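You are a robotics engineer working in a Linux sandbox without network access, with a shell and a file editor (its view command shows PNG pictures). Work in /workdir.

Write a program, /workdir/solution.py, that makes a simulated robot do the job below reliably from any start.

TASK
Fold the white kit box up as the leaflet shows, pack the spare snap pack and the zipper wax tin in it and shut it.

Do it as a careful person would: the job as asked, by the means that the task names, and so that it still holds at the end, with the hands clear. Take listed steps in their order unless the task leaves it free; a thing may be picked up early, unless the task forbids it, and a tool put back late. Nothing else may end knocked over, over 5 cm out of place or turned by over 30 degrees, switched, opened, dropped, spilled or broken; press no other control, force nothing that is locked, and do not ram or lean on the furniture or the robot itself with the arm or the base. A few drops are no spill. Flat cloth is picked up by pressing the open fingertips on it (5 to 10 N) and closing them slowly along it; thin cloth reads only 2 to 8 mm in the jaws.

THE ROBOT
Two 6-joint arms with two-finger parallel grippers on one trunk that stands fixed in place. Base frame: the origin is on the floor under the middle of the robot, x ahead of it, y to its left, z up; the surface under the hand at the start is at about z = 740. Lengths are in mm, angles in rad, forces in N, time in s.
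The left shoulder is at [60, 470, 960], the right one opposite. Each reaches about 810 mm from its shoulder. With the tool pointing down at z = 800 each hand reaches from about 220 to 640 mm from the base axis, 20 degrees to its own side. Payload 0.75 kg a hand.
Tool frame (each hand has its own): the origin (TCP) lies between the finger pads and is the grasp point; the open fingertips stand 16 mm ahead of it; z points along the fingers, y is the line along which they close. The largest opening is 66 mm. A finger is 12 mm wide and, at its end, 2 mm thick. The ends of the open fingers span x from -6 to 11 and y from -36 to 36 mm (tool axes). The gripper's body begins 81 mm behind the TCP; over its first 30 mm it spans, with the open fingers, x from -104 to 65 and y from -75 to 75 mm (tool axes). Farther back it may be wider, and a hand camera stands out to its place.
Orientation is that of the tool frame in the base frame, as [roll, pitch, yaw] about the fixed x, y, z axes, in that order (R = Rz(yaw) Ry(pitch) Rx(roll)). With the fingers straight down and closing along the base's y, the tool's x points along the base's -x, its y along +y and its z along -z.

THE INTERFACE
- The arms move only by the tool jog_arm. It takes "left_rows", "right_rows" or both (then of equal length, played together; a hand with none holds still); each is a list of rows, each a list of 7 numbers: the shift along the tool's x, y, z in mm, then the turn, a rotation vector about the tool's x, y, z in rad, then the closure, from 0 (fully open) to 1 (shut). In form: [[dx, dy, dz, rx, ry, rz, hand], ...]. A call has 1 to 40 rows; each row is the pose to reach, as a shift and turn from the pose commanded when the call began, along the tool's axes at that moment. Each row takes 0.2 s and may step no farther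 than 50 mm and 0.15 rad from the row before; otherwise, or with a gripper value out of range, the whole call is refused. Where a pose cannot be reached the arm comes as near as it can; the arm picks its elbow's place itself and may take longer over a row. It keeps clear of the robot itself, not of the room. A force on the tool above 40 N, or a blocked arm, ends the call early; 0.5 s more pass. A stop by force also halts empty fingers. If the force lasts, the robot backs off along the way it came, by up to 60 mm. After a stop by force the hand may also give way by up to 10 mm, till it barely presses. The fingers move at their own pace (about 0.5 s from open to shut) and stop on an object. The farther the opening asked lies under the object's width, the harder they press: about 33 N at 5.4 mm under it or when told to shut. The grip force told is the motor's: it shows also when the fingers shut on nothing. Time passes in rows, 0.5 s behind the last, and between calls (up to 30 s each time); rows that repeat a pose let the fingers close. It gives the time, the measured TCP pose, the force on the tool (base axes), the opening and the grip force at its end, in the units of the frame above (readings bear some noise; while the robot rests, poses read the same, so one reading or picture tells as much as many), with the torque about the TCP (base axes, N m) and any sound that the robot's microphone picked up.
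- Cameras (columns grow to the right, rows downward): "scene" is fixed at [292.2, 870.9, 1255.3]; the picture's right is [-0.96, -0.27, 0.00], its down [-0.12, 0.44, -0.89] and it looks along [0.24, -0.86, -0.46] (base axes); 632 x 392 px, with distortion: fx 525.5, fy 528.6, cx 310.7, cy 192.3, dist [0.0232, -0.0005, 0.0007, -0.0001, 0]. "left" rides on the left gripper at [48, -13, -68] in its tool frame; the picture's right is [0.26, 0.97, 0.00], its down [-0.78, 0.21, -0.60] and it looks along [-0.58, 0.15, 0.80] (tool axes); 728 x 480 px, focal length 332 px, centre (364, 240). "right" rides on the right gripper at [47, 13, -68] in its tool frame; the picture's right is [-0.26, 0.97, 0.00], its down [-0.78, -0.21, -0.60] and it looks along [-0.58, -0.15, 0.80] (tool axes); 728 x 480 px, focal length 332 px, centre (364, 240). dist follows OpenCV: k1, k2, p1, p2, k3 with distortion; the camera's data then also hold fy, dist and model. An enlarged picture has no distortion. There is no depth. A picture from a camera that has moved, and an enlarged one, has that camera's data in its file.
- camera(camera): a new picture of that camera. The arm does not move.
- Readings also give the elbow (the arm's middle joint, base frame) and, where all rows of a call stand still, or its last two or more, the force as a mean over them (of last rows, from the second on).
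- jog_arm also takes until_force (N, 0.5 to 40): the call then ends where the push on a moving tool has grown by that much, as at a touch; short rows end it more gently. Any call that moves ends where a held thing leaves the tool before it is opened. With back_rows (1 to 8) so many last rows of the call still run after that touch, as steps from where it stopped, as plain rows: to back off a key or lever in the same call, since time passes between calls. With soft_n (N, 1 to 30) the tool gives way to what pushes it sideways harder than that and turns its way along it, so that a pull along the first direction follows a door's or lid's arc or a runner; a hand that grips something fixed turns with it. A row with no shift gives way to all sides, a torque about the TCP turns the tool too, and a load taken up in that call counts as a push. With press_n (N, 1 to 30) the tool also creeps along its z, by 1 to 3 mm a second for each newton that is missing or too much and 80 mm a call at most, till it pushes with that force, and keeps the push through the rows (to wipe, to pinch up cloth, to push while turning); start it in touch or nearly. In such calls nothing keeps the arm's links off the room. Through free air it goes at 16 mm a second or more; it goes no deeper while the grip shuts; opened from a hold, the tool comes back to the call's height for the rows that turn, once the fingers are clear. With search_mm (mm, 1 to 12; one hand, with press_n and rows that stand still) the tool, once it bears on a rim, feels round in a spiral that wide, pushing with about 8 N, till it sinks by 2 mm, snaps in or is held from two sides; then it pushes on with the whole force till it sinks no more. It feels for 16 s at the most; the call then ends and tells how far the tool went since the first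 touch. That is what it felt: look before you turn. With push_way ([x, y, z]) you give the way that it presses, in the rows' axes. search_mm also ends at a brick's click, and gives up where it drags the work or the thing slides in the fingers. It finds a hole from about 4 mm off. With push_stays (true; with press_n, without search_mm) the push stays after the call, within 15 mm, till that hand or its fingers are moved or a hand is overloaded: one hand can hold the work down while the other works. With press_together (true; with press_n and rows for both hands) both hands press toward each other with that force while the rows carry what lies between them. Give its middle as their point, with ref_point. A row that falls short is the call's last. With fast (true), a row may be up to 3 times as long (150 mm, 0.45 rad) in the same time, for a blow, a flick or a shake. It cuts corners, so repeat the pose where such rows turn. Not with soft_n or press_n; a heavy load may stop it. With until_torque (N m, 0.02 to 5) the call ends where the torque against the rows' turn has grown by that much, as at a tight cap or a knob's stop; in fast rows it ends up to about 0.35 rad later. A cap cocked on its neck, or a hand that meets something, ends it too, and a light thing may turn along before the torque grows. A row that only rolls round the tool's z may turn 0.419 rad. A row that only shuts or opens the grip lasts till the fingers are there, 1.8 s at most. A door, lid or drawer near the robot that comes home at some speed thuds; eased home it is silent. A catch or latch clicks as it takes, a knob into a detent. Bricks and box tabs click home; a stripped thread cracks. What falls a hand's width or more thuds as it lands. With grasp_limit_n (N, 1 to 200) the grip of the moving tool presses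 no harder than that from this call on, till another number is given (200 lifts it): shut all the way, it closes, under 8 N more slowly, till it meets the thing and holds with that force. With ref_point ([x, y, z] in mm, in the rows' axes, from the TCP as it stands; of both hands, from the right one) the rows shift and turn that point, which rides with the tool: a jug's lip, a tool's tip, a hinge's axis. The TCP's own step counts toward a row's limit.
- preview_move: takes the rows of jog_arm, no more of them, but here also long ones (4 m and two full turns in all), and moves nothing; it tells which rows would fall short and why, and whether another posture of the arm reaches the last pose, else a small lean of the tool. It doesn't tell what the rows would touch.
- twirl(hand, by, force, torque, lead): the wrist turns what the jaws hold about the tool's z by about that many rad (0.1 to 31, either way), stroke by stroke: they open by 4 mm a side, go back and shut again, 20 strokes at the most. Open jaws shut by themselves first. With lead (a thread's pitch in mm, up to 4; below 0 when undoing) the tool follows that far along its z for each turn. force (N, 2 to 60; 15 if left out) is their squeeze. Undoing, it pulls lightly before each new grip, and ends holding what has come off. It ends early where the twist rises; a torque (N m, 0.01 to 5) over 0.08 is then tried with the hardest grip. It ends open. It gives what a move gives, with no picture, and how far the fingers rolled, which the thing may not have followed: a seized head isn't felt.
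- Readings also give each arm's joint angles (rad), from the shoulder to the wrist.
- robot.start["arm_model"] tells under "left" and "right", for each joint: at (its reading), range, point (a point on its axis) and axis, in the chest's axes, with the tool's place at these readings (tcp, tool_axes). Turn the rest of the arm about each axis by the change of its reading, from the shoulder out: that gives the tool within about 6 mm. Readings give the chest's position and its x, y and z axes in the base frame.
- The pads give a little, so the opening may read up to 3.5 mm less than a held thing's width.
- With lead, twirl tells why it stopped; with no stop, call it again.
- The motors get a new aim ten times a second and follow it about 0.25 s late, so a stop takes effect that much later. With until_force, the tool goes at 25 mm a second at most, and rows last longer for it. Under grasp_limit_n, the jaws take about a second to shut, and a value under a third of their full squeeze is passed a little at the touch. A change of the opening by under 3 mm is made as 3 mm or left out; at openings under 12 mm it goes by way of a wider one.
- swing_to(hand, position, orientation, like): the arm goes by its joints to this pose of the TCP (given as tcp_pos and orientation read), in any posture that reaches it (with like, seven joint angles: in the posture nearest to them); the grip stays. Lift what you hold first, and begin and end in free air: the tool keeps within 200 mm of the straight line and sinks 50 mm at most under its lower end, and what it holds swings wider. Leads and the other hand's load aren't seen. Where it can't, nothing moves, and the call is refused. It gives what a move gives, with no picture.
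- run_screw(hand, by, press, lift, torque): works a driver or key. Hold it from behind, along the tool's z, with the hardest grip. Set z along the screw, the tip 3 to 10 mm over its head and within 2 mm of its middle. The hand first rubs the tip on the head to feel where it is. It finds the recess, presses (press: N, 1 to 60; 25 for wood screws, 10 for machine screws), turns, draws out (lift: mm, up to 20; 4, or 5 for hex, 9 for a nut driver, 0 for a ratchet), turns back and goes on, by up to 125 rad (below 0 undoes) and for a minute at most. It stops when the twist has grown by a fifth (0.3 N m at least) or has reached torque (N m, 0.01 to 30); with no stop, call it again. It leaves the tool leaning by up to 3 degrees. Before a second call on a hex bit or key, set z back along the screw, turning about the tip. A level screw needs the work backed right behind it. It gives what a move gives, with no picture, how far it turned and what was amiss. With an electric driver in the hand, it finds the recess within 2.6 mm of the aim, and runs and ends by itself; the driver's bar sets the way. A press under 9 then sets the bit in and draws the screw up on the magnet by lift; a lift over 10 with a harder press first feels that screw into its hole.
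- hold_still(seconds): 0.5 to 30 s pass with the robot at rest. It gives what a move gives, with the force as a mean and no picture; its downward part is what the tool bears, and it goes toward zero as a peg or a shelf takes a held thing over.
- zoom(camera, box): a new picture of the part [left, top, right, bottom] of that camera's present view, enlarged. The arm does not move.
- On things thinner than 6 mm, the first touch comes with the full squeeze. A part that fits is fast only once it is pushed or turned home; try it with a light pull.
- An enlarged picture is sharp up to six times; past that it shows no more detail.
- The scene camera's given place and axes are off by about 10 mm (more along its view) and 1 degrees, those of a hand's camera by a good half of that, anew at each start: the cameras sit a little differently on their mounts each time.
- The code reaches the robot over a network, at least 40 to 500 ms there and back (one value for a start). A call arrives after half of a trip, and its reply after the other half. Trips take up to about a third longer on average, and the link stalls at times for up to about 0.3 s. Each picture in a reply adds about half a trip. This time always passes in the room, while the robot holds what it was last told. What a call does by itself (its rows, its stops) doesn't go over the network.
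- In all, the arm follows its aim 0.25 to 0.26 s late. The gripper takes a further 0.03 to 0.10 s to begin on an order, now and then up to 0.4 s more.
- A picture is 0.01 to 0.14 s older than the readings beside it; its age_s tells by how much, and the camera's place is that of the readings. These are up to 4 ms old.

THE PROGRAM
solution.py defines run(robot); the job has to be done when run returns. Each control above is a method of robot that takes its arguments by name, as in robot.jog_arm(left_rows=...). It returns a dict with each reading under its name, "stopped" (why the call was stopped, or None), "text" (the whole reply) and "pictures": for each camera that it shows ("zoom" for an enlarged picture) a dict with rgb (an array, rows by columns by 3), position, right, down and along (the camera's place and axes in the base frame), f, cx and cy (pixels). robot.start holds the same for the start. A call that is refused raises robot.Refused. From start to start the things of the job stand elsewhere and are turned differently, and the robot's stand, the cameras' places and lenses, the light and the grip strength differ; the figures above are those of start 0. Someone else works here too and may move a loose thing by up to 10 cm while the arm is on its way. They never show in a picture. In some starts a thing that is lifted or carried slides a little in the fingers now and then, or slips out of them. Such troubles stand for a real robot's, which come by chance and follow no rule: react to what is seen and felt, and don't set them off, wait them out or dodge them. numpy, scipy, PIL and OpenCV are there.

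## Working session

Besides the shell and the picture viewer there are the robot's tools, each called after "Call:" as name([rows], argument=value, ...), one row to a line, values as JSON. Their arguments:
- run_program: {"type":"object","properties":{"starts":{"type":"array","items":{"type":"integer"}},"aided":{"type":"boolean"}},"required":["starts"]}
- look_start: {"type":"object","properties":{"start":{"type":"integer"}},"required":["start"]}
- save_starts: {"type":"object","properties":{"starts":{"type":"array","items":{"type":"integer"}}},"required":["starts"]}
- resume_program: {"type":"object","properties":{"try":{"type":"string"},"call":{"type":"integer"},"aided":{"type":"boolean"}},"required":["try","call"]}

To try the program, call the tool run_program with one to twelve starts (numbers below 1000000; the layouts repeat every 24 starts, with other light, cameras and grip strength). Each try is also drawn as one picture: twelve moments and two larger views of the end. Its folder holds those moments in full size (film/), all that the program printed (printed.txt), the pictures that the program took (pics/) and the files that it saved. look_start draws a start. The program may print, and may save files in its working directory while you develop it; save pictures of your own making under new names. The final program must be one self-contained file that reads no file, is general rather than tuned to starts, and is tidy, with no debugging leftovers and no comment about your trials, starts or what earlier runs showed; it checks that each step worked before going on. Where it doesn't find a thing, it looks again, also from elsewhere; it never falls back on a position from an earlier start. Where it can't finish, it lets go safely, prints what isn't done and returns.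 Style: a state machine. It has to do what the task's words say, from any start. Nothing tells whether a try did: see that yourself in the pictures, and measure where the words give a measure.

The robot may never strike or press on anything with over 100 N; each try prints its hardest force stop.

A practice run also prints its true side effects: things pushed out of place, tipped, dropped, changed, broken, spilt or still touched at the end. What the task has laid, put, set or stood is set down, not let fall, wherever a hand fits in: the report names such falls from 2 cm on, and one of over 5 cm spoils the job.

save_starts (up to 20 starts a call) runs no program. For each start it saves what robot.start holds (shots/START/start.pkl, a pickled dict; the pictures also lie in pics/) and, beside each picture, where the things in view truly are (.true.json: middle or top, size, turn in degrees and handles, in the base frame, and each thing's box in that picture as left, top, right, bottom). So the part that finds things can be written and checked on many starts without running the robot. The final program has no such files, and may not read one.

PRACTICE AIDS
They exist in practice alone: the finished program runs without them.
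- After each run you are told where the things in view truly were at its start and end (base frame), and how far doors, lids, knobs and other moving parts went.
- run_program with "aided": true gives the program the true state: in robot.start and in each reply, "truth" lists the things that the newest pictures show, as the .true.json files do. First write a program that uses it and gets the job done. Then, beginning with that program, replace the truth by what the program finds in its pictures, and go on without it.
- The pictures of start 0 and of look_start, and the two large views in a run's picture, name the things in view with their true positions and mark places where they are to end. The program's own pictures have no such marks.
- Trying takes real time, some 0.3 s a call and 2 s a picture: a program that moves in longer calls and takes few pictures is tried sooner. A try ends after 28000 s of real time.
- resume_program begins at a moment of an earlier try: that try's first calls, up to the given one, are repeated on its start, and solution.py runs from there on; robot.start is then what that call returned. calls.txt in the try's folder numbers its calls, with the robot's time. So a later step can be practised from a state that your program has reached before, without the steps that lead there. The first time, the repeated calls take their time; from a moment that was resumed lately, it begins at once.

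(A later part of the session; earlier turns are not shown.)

```bash
cd /workdir && ls && wc -l src/*.py && ls runs | tail -20
```

```text
a1.py
a2.py
brief.py
ed.py
fit0.py
fit1.py
fit2.py
fit3.py
fits.pkl
geo0.py
geo1.py
keep
lk.py
mean.npy
mock.py
mockall.sh
mont.py
pics
plan.py
rooms.pkl
runs
scenes.pkl
shots
solution.py
src
start0
t1.py
t10.py
t11.py
t12.py
t13.py
t14.py
t15.py
t16.py
t17.py
t18.py
t2.py
t3.py
t4.py
t5.py
t6.py
t7.py
t8.py
t9.py
top.py
    71 src/base.py
    58 src/calib.py
   131 src/card.py
   310 src/craft.py
    86 src/dev.py
    27 src/dev2.py
    40 src/dev3.py
    42 src/hand0.py
   151 src/job.py
    32 src/kin0.py
   216 src/motion.py
   110 src/ops.py
   222 src/pack.py
   367 src/rig.py
    76 src/room.py
   270 src/sight.py
   114 src/space.py
    74 src/things.py
  2397 total
053_start15
054_start15
055_start15
056_start15
057_start15
058_start0
058_start1
058_start15
058_start2
058_start3
058_start5
059_start5
060_start11
060_start16
060_start17
060_start19
060_start20
060_start6
060_start7
060_start9
```

```bash
cd /workdir && cat src/base.py src/motion.py src/card.py
```

```text
import copy
import math
import numpy as np
import cv2
from scipy.spatial.transform import Rotation

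X, Y, Z = np.eye(3)
RAD = math.pi / 180


class Stuck(Exception):
    """A step cannot be done, or did not work."""


class GiveUp(Exception):
    """A step has failed too often."""


def unit(v):
    v = np.asarray(v, float)
    return v / np.linalg.norm(v)


def rot(vector):
    return cv2.Rodrigues(np.asarray(vector, float))[0]


def rotvec(matrix):
    axis = np.array([matrix[2, 1] - matrix[1, 2], matrix[0, 2] - matrix[2, 0], matrix[1, 0] - matrix[0, 1]]) / 2
    sine, cosine = np.linalg.norm(axis), (np.trace(matrix) - 1) / 2
    if cosine < -0.99:
        return Rotation.from_matrix(matrix).as_rotvec()
    return axis * (math.atan2(sine, cosine) / sine) if sine > 1e-12 else axis


def pose(R=None, p=(0, 0, 0)):
    T = np.eye(4)
    if R is not None:
        T[:3, :3] = R
    T[:3, 3] = p
    return T


def inv(T):
    return pose(T[:3, :3].T, -T[:3, :3].T @ T[:3, 3])


def apply(T, points):
    return np.asarray(points, float) @ T[:3, :3].T + T[:3, 3]


def turn_about(point, vector):
    R = rot(vector)
    return pose(R, np.asarray(point, float) - R @ np.asarray(point, float))


def blend(A, B, t):
    return pose(A[:3, :3] @ rot(t * rotvec(A[:3, :3].T @ B[:3, :3])), (1 - t) * A[:3, 3] + t * B[:3, 3])


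def axes(z, x=None, y=None):
    z = unit(z)
    if x is not None:
        x = unit(np.asarray(x, float) - z * (z @ x))
        return np.column_stack([x, np.cross(z, x), z])
    y = unit(np.asarray(y, float) - z * (z @ y))
    return np.column_stack([np.cross(y, z), y, z])


def wrap(a):
    return (a + math.pi) % (2 * math.pi) - math.pi
from base import *
# ---8<---
# ---------------------------------------------------------------- arms

HANDS = ("left", "right")
OTHER = {"left": "right", "right": "left"}
SHOULDER = {"left": np.array([60.0, 470, 960]), "right": np.array([60.0, -470, 960])}
UPPER_ARM, FOREARM, WRIST, ELBOW_OFFSET = 305.9, 300.0, 199.8, 0.1965
JOINT_LOW = np.array([-3.05, -1.7, 0.035, -3.05, -1.833, -3.05])
JOINT_HIGH = np.array([3.05, 1.222, 3.107, 3.05, 2.199, 3.05])
STIFFNESS = np.array([43, 265, 227, 10, 37, 10]) * 1000.0
TIP = 16.0
OPEN = 66.0


def joints(hand, T):
    """Joint angles that put the tool at T (elbow up), stretched out where T is too far."""
    R = T[:3, :3]
    w = T[:3, 3] - WRIST * R[:, 2] - SHOULDER[hand]
    azimuth, radius = math.atan2(w[1], w[0]), math.hypot(w[0], w[1])
    d = min(max(math.hypot(radius, w[2]), 50), UPPER_ARM + FOREARM - 1e-6)
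    bend = math.acos((d * d - UPPER_ARM ** 2 - FOREARM ** 2) / (2 * UPPER_ARM * FOREARM))
    lean = math.atan2(radius, w[2]) - math.atan2(FOREARM * math.sin(bend), UPPER_ARM + FOREARM * math.cos(bend))
    M = (rot(Z * azimuth) @ rot(Y * (lean + bend))).T @ R
    return np.array([azimuth, lean - ELBOW_OFFSET, bend + ELBOW_OFFSET, math.atan2(M[1, 2], M[0, 2]),
                     math.acos(min(max(M[2, 2], -1), 1)), math.atan2(M[2, 1], -M[2, 0])])


def chain(hand, q):
    """The axis of each joint, a point on it, and the tool's pose."""
    links = (0 * Z, rot(Y * ELBOW_OFFSET) @ Z * UPPER_ARM, FOREARM * Z, 0 * Z, 0 * Z, WRIST * Z)
    R, p, directions, points = np.eye(3), SHOULDER[hand], [], []
    for angle, axis, link in zip(q, (Z, Y, Y, Z, Y, Z), links):
        directions.append(R @ axis)
        points.append(p)
        R = R @ rot(axis * angle)
        p = p + R @ link
    return np.array(directions), np.array(points), pose(R, p)


def forward(hand, q):
    return chain(hand, q)[2]


def tip_of(T):
    return apply(T, TIP * Z)


def trailing(hand, T):
    """How far each joint trails its command by friction, when turning forward and when turning back."""
    radius = np.linalg.norm((T[:3, 3] - SHOULDER[hand])[:2])
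    return (np.array([-3.5, 2, -2.5, -5, -4.5, -5]) / 1000,
            np.array([3.2, 6.7 + 0.072 * radius, 15.3, 5, 5, 5]) / 1000)


class Step:
    """A pose for the tool, with the opening of its fingers and the force that their tips are to push with."""

    def __init__(self, T, gap=None, push=(0, 0, 0)):
        self.T, self.gap, self.push = T, gap, np.array(push, float)

    def toward(self, other, t):
        return Step(blend(self.T, other.T, t), (1 - t) * self.gap + t * other.gap, (1 - t) * self.push + t * other.push)

    def shifted(self, shift):
        return Step(pose(p=shift) @ self.T, self.gap)


class Arm:
    """Keeps track of one arm's command and leads it by the offsets, friction and softness of its joints."""

    def __init__(self, hand, reading):
        self.hand = hand
        self.offset = np.zeros(6)
        self.read(reading)
        self.aim = Step(self.told, self.gap)
        self.push = np.zeros(3)

    def read(self, reading):
        R = Rotation.from_euler("xyz", reading[self.hand + "_orientation"]).as_matrix()
        self.told = pose(R, reading[self.hand + "_tcp_pos"])
        self.q = joints(self.hand, self.told)
        self.gap = reading[self.hand + "_finger_gap"]
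        self.force = np.array(reading[self.hand + "_ft_force"], float)

    @property
    def now(self):
        return forward(self.hand, self.q + self.offset)

    @property
    def tip(self):
        return tip_of(self.now)

    @property
    def step(self):
        return Step(self.now, self.aim.gap, self.push)

    def spare(self, T):
        """How far (rad) the arm is at T from its nearest limit or dead point; negative if T is out of reach."""
        q = joints(self.hand, T)
        told = q - self.offset
        return min((told - JOINT_LOW).min() - 0.08, (JOINT_HIGH - told).min() - 0.08, min(q[4], told[4]) - 0.2,
                   min(q[2], told[2]) - ELBOW_OFFSET - 0.2)

    def loaded(self, step):
        """The joint readings that the motors have to aim at for a step, friction aside."""
        q = joints(self.hand, step.T)
        if step.push.any():
            directions, points, _ = chain(self.hand, q)
            q = q + np.cross(directions, tip_of(step.T) - points) @ step.push / STIFFNESS
        return q - self.offset

    def lead(self, steps):
        """Commands that make the tool pass through the steps."""
        last = self.loaded(self.step)
        lag = wrap(last - joints(self.hand, self.aim.T))
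        self.way = np.zeros(6)
        commands = []
        for step in steps:
            q = self.loaded(step)
            change = wrap(q - last)
            moved = np.abs(change) > 0.0015
            self.way[moved] = np.sign(change[moved])
            last = np.where(moved, q, last)
            ahead, back = trailing(self.hand, step.T)
            lag = np.where(self.way > 0, ahead, np.where(self.way < 0, back, lag))
            commands.append(Step(forward(self.hand, q - lag), step.gap))
        self.push = steps[-1].push
        return commands

    def relearn(self):
        """After a move through free air, the reading tells where the command must lie."""
        ahead, back = trailing(self.hand, self.told)
        lag = np.clip(wrap(self.q - joints(self.hand, self.aim.T)), ahead, back)
        lag = np.where(self.way > 0, ahead, np.where(self.way < 0, back, lag))
        self.aim = Step(forward(self.hand, self.q - lag), self.aim.gap)


def between(paths, mm, rad):
    """Fills in equally long lists of steps so that no hand goes farther than mm or rad at a time."""
    filled = {hand: [] for hand in paths}
    for i in range(1, len(next(iter(paths.values())))):
        count = 1
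        for path in paths.values():
            a, b = path[i - 1], path[i]
            D = inv(a.T) @ b.T
            count = max(count, math.ceil(np.linalg.norm(D[:3, 3]) / mm), math.ceil(np.linalg.norm(b.push - a.push) / 4),
                        math.ceil(np.linalg.norm(rotvec(D[:3, :3])) / rad))
        for hand, path in paths.items():
            filled[hand] += [path[i - 1].toward(path[i], (k + 1) / count) for k in range(count)]
    return filled


class Arms:
    def __init__(self, robot):
        self.robot = robot
        self.arm = {hand: Arm(hand, robot.start) for hand in HANDS}
        self.clicks = 0
        self.take(robot.start)

    def __getitem__(self, hand):
        return self.arm[hand]

    def take(self, reply):
        self.reply = reply
        self.clicks += sum(line.count("click") for line in reply.get("text", "").splitlines() if line.startswith("heard"))
        for hand, arm in self.arm.items():
            if hand + "_tcp_pos" in reply:
                arm.read(reply)
        return reply

    def send(self, commands, **options):
        """Plays commands; returns False if the robot stopped early."""
        commands = between({hand: [self[hand].aim] + path for hand, path in commands.items()}, 48, 0.145)
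        for first in range(0, len(next(iter(commands.values()))), 40):
            rows = {}
            for hand, path in commands.items():
                rows[hand + "_rows"] = []
                for step in path[first:first + 40]:
                    D = inv(self[hand].aim.T) @ step.T
                    row = [*D[:3, 3], *rotvec(D[:3, :3]), np.clip(1 - step.gap / OPEN, 0, 1)]
                    rows[hand + "_rows"].append([float(value) for value in row])
                self[hand].aim = step
            self.take(self.robot.jog_arm(**rows, **options))
            if self.reply["stopped"]:
                for hand in commands:
                    self[hand].aim, self[hand].push = Step(self[hand].told, self[hand].aim.gap), np.zeros(3)
                return False
        return True

    def move(self, speed, free=False, **paths):
        """Moves the tools through their lists of steps, at speed in mm/s; free says that they end touching nothing."""
        paths = {hand: [self[hand].step] + path for hand, path in paths.items()}
        wanted = between(paths, speed * 0.2, min(0.12, 0.02 + speed * 0.001))
        done = self.send({hand: self[hand].lead(path) for hand, path in wanted.items()})
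        if done and free:
            for hand in paths:
                self[hand].relearn()
        return done

    def place(self, speed, within=1.5, **paths):
        """A move through free air that is corrected until the fingertips are read at their goal."""
        done = self.move(speed, True, **paths)
        for _ in range(2):
            paths = {hand: path[-1:] for hand, path in paths.items()
                     if np.linalg.norm(self[hand].tip - tip_of(path[-1].T)) > within}
            if not done or not paths:
                break
            done = self.move(speed, True, **paths)
        return done

    def grip(self, hand, gap, **options):
        return self.send({hand: [Step(self[hand].aim.T, gap)]}, **options)

    def wait(self, seconds):
        self.take(self.robot.hold_still(seconds=seconds))
from base import *
# ---8<---
# ---------------------------------------------------------------- the box

TABLE = 740.0
HALF_CARD = 1.4
SLOTS = [[(a, -62.3), (a, -57.6), (b, -57.6), (b, -62.3)] for a, b in ((29.5, 65.7), (-65.7, -29.5))]


def mirrored(half):
    """Closes an outline given for u >= 0, from the front to the back."""
    return list(half) + [(-u, v) for u, v in reversed(half)]


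def blank_panels():
    """The flat blank as name: (parent, point on the crease, axis of the fold, outline).

    u runs across the blank, v from the front wall toward the lid, both from the middle of the floor.
    """
    panels = {
        "floor": (None, None, None, mirrored([(86.5, -66.65), (86.5, 66.65)])),
        "front": ("floor", (0, -66.65), (-1, 0), mirrored([(87.8, -121.65), (87.8, -66.65)])),
        "top": ("front", (0, -121.65), (-1, 0), mirrored([(83.6, -128.35), (83.6, -121.65)])),
        "inner": ("top", (0, -128.35), (-1, 0), mirrored([(80.3, -180.3), (83.6, -128.35)])),
        "back": ("floor", (0, 66.65), (1, 0), mirrored([(85.1, 66.65), (85.1, 121.65)])),
        "lid": ("back", (0, 121.65), (1, 0), mirrored([(82.6, 121.65), (82.6, 244.9)])),
        "flap": ("lid", (0, 244.9), (1, 0), mirrored([(77, 244.9), (65.7, 290.7)])),
    }
    ear = [(89.4, 63.2), (139.7, 63.2), (139.7, 102), (129.8, 122), (89.4, 122)]
    wing = [(82 + 47.3 * k / 5, 126.5 + 52.5 * (k / 5) ** 2) for k in range(6)] + [(129.2, 219.2), (82, 237.4)]
    for s in (-1, 1):
        def side(points, w=1):
            return [(s * u, w * v) for u, v in points][::s * w]
        panels["side", s] = ("floor", (s * 86.5, 0), (0, -s),
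                             side([(86.5, -63.2), (141.5, -63.2), (141.5, 63.2), (86.5, 63.2)]))
        for w in (-1, 1):
            panels["ear", s, w] = (("side", s), (s * 114, w * 63.2), (w, 0), side(ear, w))
        panels["wing", s] = ("lid", (s * 82, 0), (0, -s), side(wing))
        panels["tab", s] = ("inner", None, None, side([(31.8, -183.1), (63.2, -183.1), (65, -180.3), (30, -180.3)]))
    return panels


PANELS = blank_panels()
CREASES = [name for name, panel in PANELS.items() if panel[1]]


def lift(points, w=0.0):
    points = np.asarray(points, float)
    return np.concatenate([points, np.full(points.shape[:-1] + (1,), w)], -1)


def sides_of(outline):
    """The corners of a convex outline, the length and direction of its sides and their outward normals."""
    corners = np.array(outline, float)
    along = np.roll(corners, -1, 0) - corners
    length = np.linalg.norm(along, axis=1)
    along /= length[:, None]
    return corners, length, along, np.column_stack([along[:, 1], -along[:, 0]])


SIDES = {name: sides_of(panel[3]) for name, panel in PANELS.items()}


def within(name, points, margin=0.0):
    corners, _, _, normal = SIDES[name]
    return (points[..., :2] @ normal.T - (corners * normal).sum(1)).max(-1) < margin


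def carried_by(crease):
    return [crease] + [n for name, panel in PANELS.items() if panel[0] == crease for n in carried_by(name)]


class Box:
    """Where the box lies (its floor's middle, on the table) and how far each crease is folded, in degrees."""

    def __init__(self, T, angles=None):
        self.T = T
        self.angles = dict.fromkeys(CREASES, 0.0) | (angles or {})

    @staticmethod
    def at(x, y, yaw, angles=None):
        return Box(pose(rot(Z * yaw * RAD), [x, y, TABLE]), angles)

    @property
    def yaw(self):
        return math.atan2(self.T[1, 0], self.T[0, 0]) / RAD

    def bent(self, angles):
        return Box(self.T, self.angles | angles)

    def level(self):
        return Box.at(*self.T[:2, 3], self.yaw, self.angles)

    def point(self, u, v, height=0.0):
        return apply(self.T, [u, v, height])

    def frames(self):
        """For each panel, the transform from the flat blank's coordinates to the room."""
        frames = {None: self.T @ pose(p=Z * HALF_CARD)}
        for name, (parent, point, axis, _) in PANELS.items():
            frames[name] = frames[parent]
            if point and self.angles[name]:
                frames[name] = frames[parent] @ turn_about(lift(point), lift(axis) * self.angles[name] * RAD)
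        del frames[None]
        return frames

    def corners(self):
        return np.vstack([apply(T, lift(SIDES[name][0])) for name, T in self.frames().items()])

    def flat_spots(self):
        """Places for a fingertip on the panels that lie on the table, where it bears on little else."""
        spots = {"floor": [(55, -35), (60, 45)], "front": [(65, -95)], "inner": [(60, -150)], "back": [(62, 95)],
                 "lid": [(62, 145), (62, 222)], "flap": [(48, 266)]}
        spots = {name: [(s * u, v) for u, v in places for s in (-1, 1)] for name, places in spots.items()}
        for s in (-1, 1):
            spots |= {("side", s): [(s * 114, 0)], ("ear", s, -1): [(s * 112, -92)], ("ear", s, 1): [(s * 112, 92)],
                      ("wing", s): [(s * 104, 195)]}
        frames = self.frames()
        return [spot for name, places in spots.items() for spot in places
                if frames[name][2, 2] > 0.998 and apply(frames[name], lift(spot))[2] < TABLE + 5]


def first_hit(frames, eye, points):
    """For rays from the eye through the points: the index of the first panel met, or -1, and how far beyond the point."""
    nearest, index = np.full(len(points), np.inf), np.full(len(points), -1)
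    for k, (name, T) in enumerate(frames.items()):
        origin, way = apply(inv(T), eye), (points - eye) @ T[:3, :3]
        far = (math.copysign(HALF_CARD, origin[2]) - origin[2]) / np.where(way[:, 2] == 0, 1e-9, way[:, 2])
        hit = (far > 0) & (far < nearest) & within(name, origin + far[:, None] * way, 0.1)
        nearest[hit], index[hit] = far[hit], k
    return index, (nearest - 1) * np.linalg.norm(points - eye, axis=1)
```

```bash
cd /workdir && cat src/sight.py src/calib.py src/space.py
```

```text
from motion import *
from card import *
from scipy.ndimage import map_coordinates
from scipy.optimize import least_squares
# ---8<---
# ---------------------------------------------------------------- pictures

MOUNT = {hand: pose(axes([-0.5766, e * 0.1527, 0.8026], x=[e * 0.256, 0.9666, 0]), [47.6, -e * 12.65, -67])
         for hand, e in zip(HANDS, (1, -1))}
FINGER_OUTLINE = np.array([[16.2, 9.2, -14], [8.15, 2, 16], [8.15, 0, 16], [-1.25, -0.2, 16], [-12.4, 3, -14]])


class View:
    """A picture without distortion. told is its camera's pose as the robot gave it, eye the best one known."""

    def __init__(self, picture, camera, tool=None):
        self.camera, self.tool = camera, tool
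        self.focus = np.array([picture["f"], picture.get("fy", picture["f"])], float)
        self.centre = np.array([picture["cx"], picture["cy"]], float)
        self.rgb = np.asarray(picture["rgb"])
        if picture.get("dist") is not None:
            lens = np.array([[self.focus[0], 0, self.centre[0]], [0, self.focus[1], self.centre[1]], [0, 0, 1]])
            self.rgb = cv2.undistort(self.rgb, lens, np.array(picture["dist"], float))
        R = Rotation.from_matrix(np.column_stack([picture["right"], picture["down"], picture["along"]])).as_matrix()
        self.eye = self.told = pose(R, picture["position"])
        self.size = np.array(self.rgb.shape[1::-1])
        self.smooth = cv2.GaussianBlur(self.rgb.astype("f4"), (0, 0), 0.8)
        self.white = np.percentile(self.smooth[..., 2], 92)
        dark = (self.smooth.max(-1) < 0.33 * self.white).astype("u1")
        self.hidden = cv2.dilate(cv2.morphologyEx(dark, cv2.MORPH_OPEN, np.ones((9, 9))), np.ones((9, 9)))
        self.shade = np.where(self.hidden, np.nan, self.smooth[..., 2] / self.white)

    def project(self, points):
        q = apply(inv(self.eye), points)
        return np.where(q[..., 2:] > 20, self.centre + self.focus * q[..., :2] / np.maximum(q[..., 2:], 20), -1e4)

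    def holds(self, pixels, margin=3):
        return ((pixels > margin) & (pixels < self.size - 1 - margin)).all(-1)

    def colours(self, points):
        """The colours seen at a grid of points, and which of them lie in the picture."""
        pixels = self.project(points).astype("f4")
        return cv2.remap(self.smooth, pixels[..., 0], pixels[..., 1], cv2.INTER_LINEAR), self.holds(pixels)


def grid(xs, ys, z):
    return lift(np.stack(np.meshgrid(xs, ys, indexing="ij"), -1), z)


def skew(v):
    return np.array([[0, -v[2], v[1]], [v[2], 0, -v[0]], [-v[1], v[0], 0]])


def spread(arm, mm, rad):
    """Covariance of a shift and turn about the origin, for a doubt of mm and rad about the point at arm."""
    carry = np.block([[np.eye(3), skew(arm)], [np.zeros((3, 3)), np.eye(3)]])
    return carry @ np.diag(np.r_[np.ones(3) * mm, np.ones(3) * rad] ** 2) @ carry.T


def nudged(T, step):
    return pose(rot(step[3:6]) @ T[:3, :3], T[:3, 3] + step[:3])


def offset(A, B):
    """The shift and turn that take pose B to pose A."""
    return np.r_[A[:3, 3] - B[:3, 3], rotvec(A[:3, :3] @ B[:3, :3].T)]


def find_edges(view, shade, points, along, outward, reach):
    """Looks across model edges, up to reach pixels, for the steepest fall of shade toward their outside.

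    Gives where one was found, how many pixels off it is, and the pixels that a shift of each point is worth.
    """
    pixels = view.project(points)
    tangent = view.project(points + 0.1 * along) - pixels
    normal = np.column_stack([tangent[:, 1], -tangent[:, 0]]) / (np.linalg.norm(tangent, axis=1)[:, None] + 1e-9)
    normal *= np.sign((normal * (view.project(points + 0.1 * outward) - pixels)).sum(1))[:, None]
    steps = np.arange(-reach - 2, reach + 2.1, 0.5)
    lines = (pixels[:, None] + normal[:, None] * steps[:, None]).transpose(2, 0, 1)[::-1]
    profile = map_coordinates(shade, lines, order=1, cval=np.nan)
    fall, steps = np.nan_to_num(profile[:, :-4] - profile[:, 4:]), steps[2:-2]
    rows = np.arange(len(points))
    best = np.argmax(fall * np.exp(-0.5 * (steps / (0.8 * reach)) ** 2), 1).clip(1, len(steps) - 2)
    for _ in range(2):
        best = (best - 1 + np.argmax([fall[rows, best + k] for k in (-1, 0, 1)], 0)).clip(1, len(steps) - 2)
    before, peak, after = (fall[rows, best + k] for k in (-1, 0, 1))
    off = steps[best] + 0.5 * (0.5 * (before - after) / np.minimum(before - 2 * peak + after, -1e-6)).clip(-1, 1)
    q = apply(inv(view.eye), points)
    depth = np.maximum(q[:, 2:], 20)
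    worth = np.column_stack([normal, -(normal * q[:, :2]).sum(1) / depth[:, 0]]) * view.focus[0] / depth
    seen = view.holds(pixels) & np.isfinite(profile[:, len(steps) // 2 + 2])
    return seen, seen & (peak > 0.11) & (before > 0) & (after > 0), off, worth @ view.eye[:3, :3].T


def robust_step(J, off, reach, prior, gone):
    """The step that best explains the offsets, given the prior information and the way gone so far."""
    step, noise = np.zeros(len(gone)), max(reach, 3) / 2
    for _ in range(8):
        weight = 1 / (1 + ((off - J @ step) / (0.4 * noise)) ** 2) ** 2 / noise ** 2
        information = J.T @ (J * weight[:, None])
        step = np.linalg.solve(information + prior, J.T @ (weight * off) - prior @ gone)
    return step, information


def edge_samples():
    """Points along all edges of the panels, as rows of panel index, u, v, direction and outward normal."""
    rows = []
    outlines = [(k, SIDES[name]) for k, name in enumerate(PANELS)]
    for k, (corners, lengths, along, normal) in outlines + [(0, sides_of(slot)) for slot in SLOTS]:
        for corner, length, t, n in zip(corners, lengths, along, normal):
            rows += [[k, *(corner + t * d), *t, *n] for d in np.arange(2, length - 1.9, 3.5)]
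    return np.array(rows)


SAMPLES = edge_samples()
IN_SLOT = (SAMPLES[:, 0] == 0) & (np.abs(SAMPLES[:, 1:3]) < [66, 63]).all(1)
CUT = ~np.any([within(name, SAMPLES[:, 1:3] + 0.5 * SAMPLES[:, 5:7]) for name in PANELS], 0)


def outline_of(box, eye):
    """Edge points of the box where the eye should see white card end: at the background, or at a brown cut edge."""
    frames = box.frames()
    owner = SAMPLES[:, 0].astype(int)
    T = np.array(list(frames.values()))[owner]
    middle, along, outward = (np.einsum("nij,nj->ni", T[:, :3, :2], SAMPLES[:, k:k + 2]) for k in (1, 3, 5))
    middle += T[:, :3, 3]
    sight = (eye - middle) / np.linalg.norm(eye - middle, axis=1)[:, None]
    front = T[:, :3, 2] * np.sign((sight * T[:, :3, 2]).sum(1))[:, None]
    near, far = middle + HALF_CARD * front, middle - HALF_CARD * front
    index, beyond = first_hit(frames, eye, np.vstack([near - outward, near + 0.6 * outward, near + 2 * outward, far - front]))
    (inside, next_to, outside, behind), beyond = index.reshape(4, -1), beyond.reshape(4, -1)
    brown = CUT & ((sight * outward).sum(1) > 0.45) & (beyond[1] > 0)
    first = (inside == owner) & (IN_SLOT & (box.angles["top"] < 45) | brown | (next_to < 0) & (outside < 0))
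    second = brown & (behind >= 0) & (beyond[3] > 4)
    return (frames, np.r_[owner[first], owner[second]], np.vstack([near[first], far[second]]),
            np.vstack([along[first], along[second]]), np.vstack([outward[first], front[second]]))


def edges_in(view, box, mm):
    """The box's outline in a view, matched to the edges within mm of it. Offsets count in thirds of that reach."""
    frames, owner, points, along, outward = outline_of(box, view.eye[:3, 3])
    reach = max(3, mm * view.focus[0] / np.linalg.norm(box.T[:3, 3] - view.eye[:3, 3]))
    seen, found, off, worth = find_edges(view, view.shade, points, along, outward, reach)
    return frames, owner[seen], points[seen], found[seen], off[seen] * 3 / reach, worth[seen] * 3 / reach


class Fit:
    """Fits the box to the edges in some views.

    doubt is the covariance of its pose, loose that of creases in degrees, and shake that of a camera's aim in rad.
    """

    def __init__(self, views, box, doubt, loose=None, mm=25, shake=1e-5):
        loose, views = loose or {}, [copy.copy(view) for view in views]
        aims = 6 + len(loose)
        prior = np.diag(np.r_[np.zeros(6), [(d * RAD) ** -2 for d in loose.values()], [shake ** -2] * 3 * len(views)])
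        prior[:6, :6] = np.linalg.inv(doubt)
        moved = [[k for k, name in enumerate(PANELS) if name in carried_by(crease)] for crease in loose]
        gone = np.zeros(len(prior))
        for mm in [mm * 0.72 ** k for k in range(12) if mm * 0.72 ** k > 2] + [2, 2]:
            rows, offsets, matched = [], [], []
            for k, view in enumerate(views):
                frames, owner, points, found, off, worth = edges_in(view, box, mm)
                J = np.zeros((len(points), len(prior)))
                J[:, :6] = np.hstack([worth, np.cross(points - box.T[:3, 3], worth)])
                for column, (crease, panels) in enumerate(zip(loose, moved), 6):
                    T, (_, point, axis, _) = frames[crease], PANELS[crease]
                    swing = np.cross(T[:3, :2] @ axis, points - apply(T, lift(point)))
                    J[:, column] = (worth * swing).sum(1) * np.isin(owner, panels)
                J[:, aims + 3 * k:aims + 3 * k + 3] = np.cross(worth, points - view.eye[:3, 3])
                rows.append(J[found])
                offsets.append(off[found])
                matched.append(found & (np.abs(off) < 1.5))
            step, self.information = robust_step(np.vstack(rows), np.concatenate(offsets), 3, prior, gone)
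            gone += step
            box = Box(nudged(box.T, step), box.angles | {c: box.angles[c] + d / RAD for c, d in zip(loose, step[6:])})
            for view, turn in zip(views, step[aims:].reshape(-1, 3)):
                view.eye = nudged(view.eye, np.r_[np.zeros(3), turn])
        self.views, self.box = views, box
        self.count, self.expected = np.concatenate(matched).sum(), sum(map(len, matched))
        self.share = self.count / (self.expected + 1)


def agreement(views, box):
    """The edge points that are seen where the box should have them, less a share of those that are not."""
    score = 0.0
    for view in views:
        _, _, _, found, off, _ = edges_in(view, box, 3)
        score += (1.4 * found * np.exp(-0.5 * (off / 1.5) ** 2) - 0.4).sum()
    return score


def fit_fingers(views, gap):
    """Where a hand's fingers show up in its camera: the tool's pose as seen, and the information on it."""
    view = copy.copy(views[0])
    view.eye = MOUNT[view.camera]
    shade = -np.percentile([v.smooth.mean(-1) / v.white for v in views], 80, axis=0)
    points, along, outward = [], [], []
    for s in (-1, 1):
        corners = (FINGER_OUTLINE + Y * gap / 2) * [1, s, 1]
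        for a, b in zip(corners, corners[1:]):
            for d in np.arange(1, np.linalg.norm(b - a) - 0.9, 1.2):
                points.append(a + unit(b - a) * d)
                along.append(unit(b - a))
                outward.append(unit(points[-1] - (corners[0] + corners[-1] + 2 * corners[2] + corners[3]) / 5))
    points, along, outward = map(np.array, (points, along, outward))
    T, gone, prior = np.eye(4), np.zeros(6), np.linalg.inv(spread(view.eye[:3, 3], 7, 0.007))
    for reach in (70, 55, 40, 28, 18, 12, 8, 5, 3, 3):
        seen, found, off, worth = find_edges(view, shade, apply(T, points), along, outward, reach)
        J = np.hstack([worth, np.cross(apply(T, points) - T[:3, 3], worth)])
        step, information = robust_step(J[found], off[found], reach, prior, gone)
        T, gone = nudged(T, step), gone + step
    return T, information, (found & (np.abs(off) < 2)).mean()


def search_box(view, box, reach, turn):
    """Likely places of the box, up to reach mm and turn degrees from its given one, by its shape as seen on the table."""
    cell, half = 5.0, 80
    xs, ys = (middle + np.arange(-reach - half * cell, reach + half * cell + 1, cell) for middle in box.T[:2, 3])
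    colours, seen = view.colours(grid(xs, ys, TABLE))
    seen &= colours.max(-1) > 0.2 * view.white
    pale = np.log(colours[..., 2] + 10) * 2 - np.log(colours[..., 0] + 10)
    wood = seen & (colours[..., 0] > 1.25 * colours[..., 2])
    pale = np.where(seen, (pale - np.median(pale[wood if wood.any() else seen])).clip(0, 0.9), 0.4).astype("f4")
    eye, found = view.eye[:3, 3], []
    for yaw in box.yaw + np.arange(-turn, turn, 6):
        card = np.zeros((2 * half + 1,) * 2, "u1")
        for name, T in Box.at(*box.T[:2, 3], yaw, box.angles).frames().items():
            corners = apply(T, lift(SIDES[name][0]))
            shadow = eye + (corners - eye) * ((TABLE - eye[2]) / (corners[:, 2:] - eye[2])) - box.T[:3, 3]
            cv2.fillConvexPoly(card, np.round(shadow[:, 1::-1] / cell + half).astype("i4"), 1)
        rim = cv2.dilate(card, np.ones((9, 9))) - card
        border = card - cv2.erode(card, np.ones((9, 9)))
        shape = 0.5 * card / card.sum() + 0.5 * border / border.sum() - rim / rim.sum()
        score = cv2.matchTemplate(pale, shape.astype("f4"), cv2.TM_CCORR)
        i, j = np.unravel_index(score.argmax(), score.shape)
        found.append((score.max(), xs[i + half], ys[j + half], yaw))
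    peaks = [b for a, b, c in zip(found[-1:] + found, found, found[1:] + found) if b[0] >= max(a[0], c[0])]
    return [Box.at(*place, box.angles) for _, *place in sorted(peaks, reverse=True)]


# The angles that each kind of crease can come to rest at.
RANGES = {"side": (0, 110), "ear": (-45, 120), "front": (0, 92), "top": (0, 100), "inner": (0, 105), "wing": (0, 125),
          "flap": (0, 115), "back": (0, 92), "lid": (0, 100)}
ON_TABLE = np.diag([20, 20, 0.3, 0.002, 0.002, 0.1]) ** 2


def kind(name):
    return name if isinstance(name, str) else name[0]


def track(views, box, creases, mm=20):
    """Fits the box near its given place, trying the given creases at all their angles."""
    fit = Fit(views, box, ON_TABLE, mm=mm, shake=0.003)
    for _ in range(3 if creases else 0):
        box = before = fit.box
        for crease in creases:
            angles = [box.angles[crease], *np.arange(*RANGES[kind(crease)], 4.0)]
            box = max((box.bent({crease: angle}) for angle in angles), key=lambda box: agreement(fit.views, box))
        fit = Fit(views, box, ON_TABLE, dict.fromkeys(creases, 3), 5, 0.003)
        if all(abs(box.angles[crease] - before.angles[crease]) < 12 for crease in creases):
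            break
    return fit


def find_again(views, box):
    """The best fit of a box that is not where it was thought to be."""
    guesses = [guess for view in views for guess in search_box(view, box, 250, 85)[:3]]
    fits = [Fit(views, guess, ON_TABLE * 4, mm=30, shake=0.003) for guess in guesses]
    return max(fits, key=lambda fit: fit.count * fit.share)
from sight import *
# ---8<---
# ---------------------------------------------------------------- calibration

JOINT_DOUBT = np.array([0.018, 0.018, 0.022, 0.04, 0.04, 0.04])
MOUNT_DOUBT = np.array([6, 6, 6, 0.006, 0.006, 0.006])
SCENE_DOUBT = np.array([12, 12, 12, 0.018, 0.018, 0.018])
PLACE_DOUBT = np.array([300, 300, 60])


def whitener(information, extra):
    weak = np.diag([1e-4] * 3 + [1.0] * 3)
    return np.linalg.cholesky(np.linalg.inv(np.linalg.inv(information[:6, :6] + weak) + extra)).T


class Calibration:
    """Finds the joints' offsets and the cameras' true places from views of the flat blank and of the fingers."""

    def __init__(self, scene):
        self.scene = scene.told
        self.doubt = np.concatenate([JOINT_DOUBT, MOUNT_DOUBT] * 2 + [SCENE_DOUBT])
        self.errors = np.zeros(30)
        self.fits, self.fingers = [], {}

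    def offsets(self, hand, errors=None):
        """The errors of a hand's joint readings and of its camera's mount."""
        errors = self.errors if errors is None else errors
        return errors[:24].reshape(2, 2, 6)[HANDS.index(hand)]

    def eye(self, view, errors=None):
        errors = self.errors if errors is None else errors
        if view.camera == "scene":
            return nudged(self.scene, errors[24:30]) @ inv(self.scene) @ view.told
        joint, mount = self.offsets(view.camera, errors)
        return forward(view.camera, view.tool + joint) @ nudged(MOUNT[view.camera], mount)

    def solve(self, box):
        """Uses the fits, which all show the blank lying near the given place, and gives its true place."""
        views = [fit.views[0] for fit in self.fits]
        weights = [whitener(fit.information, spread(view.eye[:3, 3] - fit.box.T[:3, 3], 0.8, 0.003)
                            * (0.02 if view.camera == "scene" else 1)) for fit, view in zip(self.fits, views)]
        fingers = [(hand, T, whitener(information, spread(np.zeros(3), 0.5, 0.02)))
                   for hand, (T, information) in self.fingers.items()]
        guess = np.r_[box.T[:2, 3], box.yaw]

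        def misfit(x):
            errors, T = x[:30] * self.doubt, Box.at(*(guess + x[30:] * PLACE_DOUBT)).T
            parts = [x]
            for fit, view, W in zip(self.fits, views, weights):
                parts.append(W @ offset(view.eye @ inv(self.eye(view, errors)) @ T, fit.box.T))
            for hand, seen, W in fingers:
                parts.append(W @ offset(MOUNT[hand] @ inv(nudged(MOUNT[hand], self.offsets(hand, errors)[1])), seen))
            return np.concatenate(parts)
        x = least_squares(misfit, np.r_[self.errors / self.doubt, np.zeros(3)], method="lm").x
        result = least_squares(misfit, x, loss="soft_l1", f_scale=2, max_nfev=6)
        self.errors = result.x[:30] * self.doubt
        self.misfits = np.linalg.norm(result.fun[33:].reshape(-1, 6), axis=1)
        return Box.at(*(guess + result.x[30:] * PLACE_DOUBT))
from calib import *
from scipy.spatial import ConvexHull
import functools, itertools
# ---8<---
# ---------------------------------------------------------------- the hands' shape and the room they need

STAND = (188.0, 842.0)


def block(*spans):
    return np.array(list(itertools.product(*spans)), float)


def thinned(points, cell):
    return points[np.unique(np.round(points / cell), axis=0, return_index=True)[1]]


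@functools.cache
def hand_shape(hand, gap):
    """A hand as convex parts, in its tool frame: points on their surface, and the planes of each."""
    finger = np.vstack([block(x, y, [TIP - depth]) for depth, x, y in (
        (0, (-3, 8), (0, 2)), (62, (-26, 30), (4.5, 26)), (72, (-26, 30), (5, 27.5)), (97, (-18, 22), (6, 27.5)))])
    eye = MOUNT[hand][1, 3]
    parts = [(finger + Y * gap / 2) * [1, s, 1] for s in (-1, 1)] + [
        block((-20, 22), (-75, 75), (-103, -75)), block((-35, 35), (-45, 45), (-104, -96)),
        block((40, 66), (eye - 13, eye + 13), (-90, -63)), block((-38, 25), (-28, 28), (-230, -104)),
        np.vstack([block((-108, -60), (-22, 22), (-135, -90)), block((-60, -20), (-12, 12), (-150, -125))])]
    points, planes = [], []
    for part in parts:
        hull = ConvexHull(part)
        planes.append(np.unique(hull.equations.round(4), axis=0).astype("f4"))
        for a, b, c in part[hull.simplices]:
            n = int(max(map(np.linalg.norm, (b - a, c - a, c - b))) / 8) + 1
            points += [a + (b - a) * i / n + (c - a) * j / n for i in range(n + 1) for j in range(n + 1 - i)]
    return np.vstack(parts + [thinned(np.array(points), 10)]), planes


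def hand_points(hand, step):
    return apply(step.T, hand_shape(hand, 6 * round(step.gap / 6))[0])


def clearance(hand, step, points):
    """About how far the points are from the hand, up to 40 mm."""
    T = inv(step.T).astype("f4")
    x, y, z = points = T[:3, :3] @ points.T.astype("f4") + T[:3, 3:]
    points = points[:, (np.abs(x + 20) < 130) & (np.abs(y) < 115) & (np.abs(z + 105) < 165)]
    parts = hand_shape(hand, 6 * round(step.gap / 6))[1]
    return float(min((planes[:, :3] @ points + planes[:, 3:]).max(0).min(initial=40) for planes in parts))


def arm_line(hand, step):
    """Points on the middle line of the forearm and the wrist."""
    _, points, T = chain(hand, joints(hand, step.T))
    return np.vstack([np.linspace(points[2], points[4], 10), np.linspace(points[4], apply(T, -110 * Z), 4)])


class Sweep:
    """The room that an arm passes through, and other points for the other arm to keep away from."""

    def __init__(self, hand, steps, *others):
        self.hand = OTHER[hand]
        steps = steps[:1] + between({hand: steps}, 20, 0.2)[hand]
        self.points = np.vstack([thinned(np.vstack([hand_points(hand, step) for step in steps]), 9), *others])
        self.line = thinned(np.vstack([arm_line(hand, step) for step in steps]), 15)

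    def leaves(self, step):
        """The room that is left to the other arm at a step."""
        apart = np.linalg.norm(arm_line(self.hand, step)[:, None] - self.line, axis=-1).min()
        return min(apart - 100, clearance(self.hand, step, self.points))


def panel_points(name):
    corners, lengths, along, _ = SIDES[name]
    rim = [corner + t * d for corner, length, t in zip(corners, lengths, along) for d in np.arange(0, length, 5)]
    face = grid(*(np.arange(low + 5, high, 10) for low, high in zip(corners.min(0), corners.max(0))), 0).reshape(-1, 3)
    return np.vstack([lift(rim), face[within(name, face)]])


PANEL_POINTS = {name: panel_points(name) for name in PANELS}


def card_points(box, without=()):
    return np.vstack([apply(T, PANEL_POINTS[name]) for name, T in box.frames().items() if name not in without])


def standing(box, without=()):
    """Points on the parts of the box that rise from the table."""
    points = card_points(box, without)
    return points[points[:, 2] > TABLE + 8]


def pointing(heading, pitch, roll):
    """The tool's axes when it points along the heading, pitch degrees downward; at roll 0 its camera is underneath."""
    return rot(Z * heading * RAD) @ rot(Y * (90 + pitch) * RAD) @ rot(Z * roll * RAD)


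def holding(R, local, point):
    """The pose with axes R that brings a point of the tool to a point in the room."""
    return pose(R, np.asarray(point, float) - R @ np.asarray(local, float))


def fingertip(R, point):
    """The shut fingers, resting with their lowest corner at the point's height."""
    low = (block((-3, 8), (-2, 2), [0]) @ R.T)
    return Step(holding(R, TIP * Z + R.T @ low[low[:, 2] < low[:, 2].min() + 0.6].mean(0), point), 0.0)


def blade(R, point, behind, gap=OPEN):
    """The open hand with the tip of one finger at the point: the one that lies toward behind."""
    return Step(holding(R, [2.5, math.copysign(gap / 2 + 1, R[:, 1] @ behind), TIP], point), gap)


def heading_of(vector):
    return math.atan2(vector[1], vector[0]) / RAD
```

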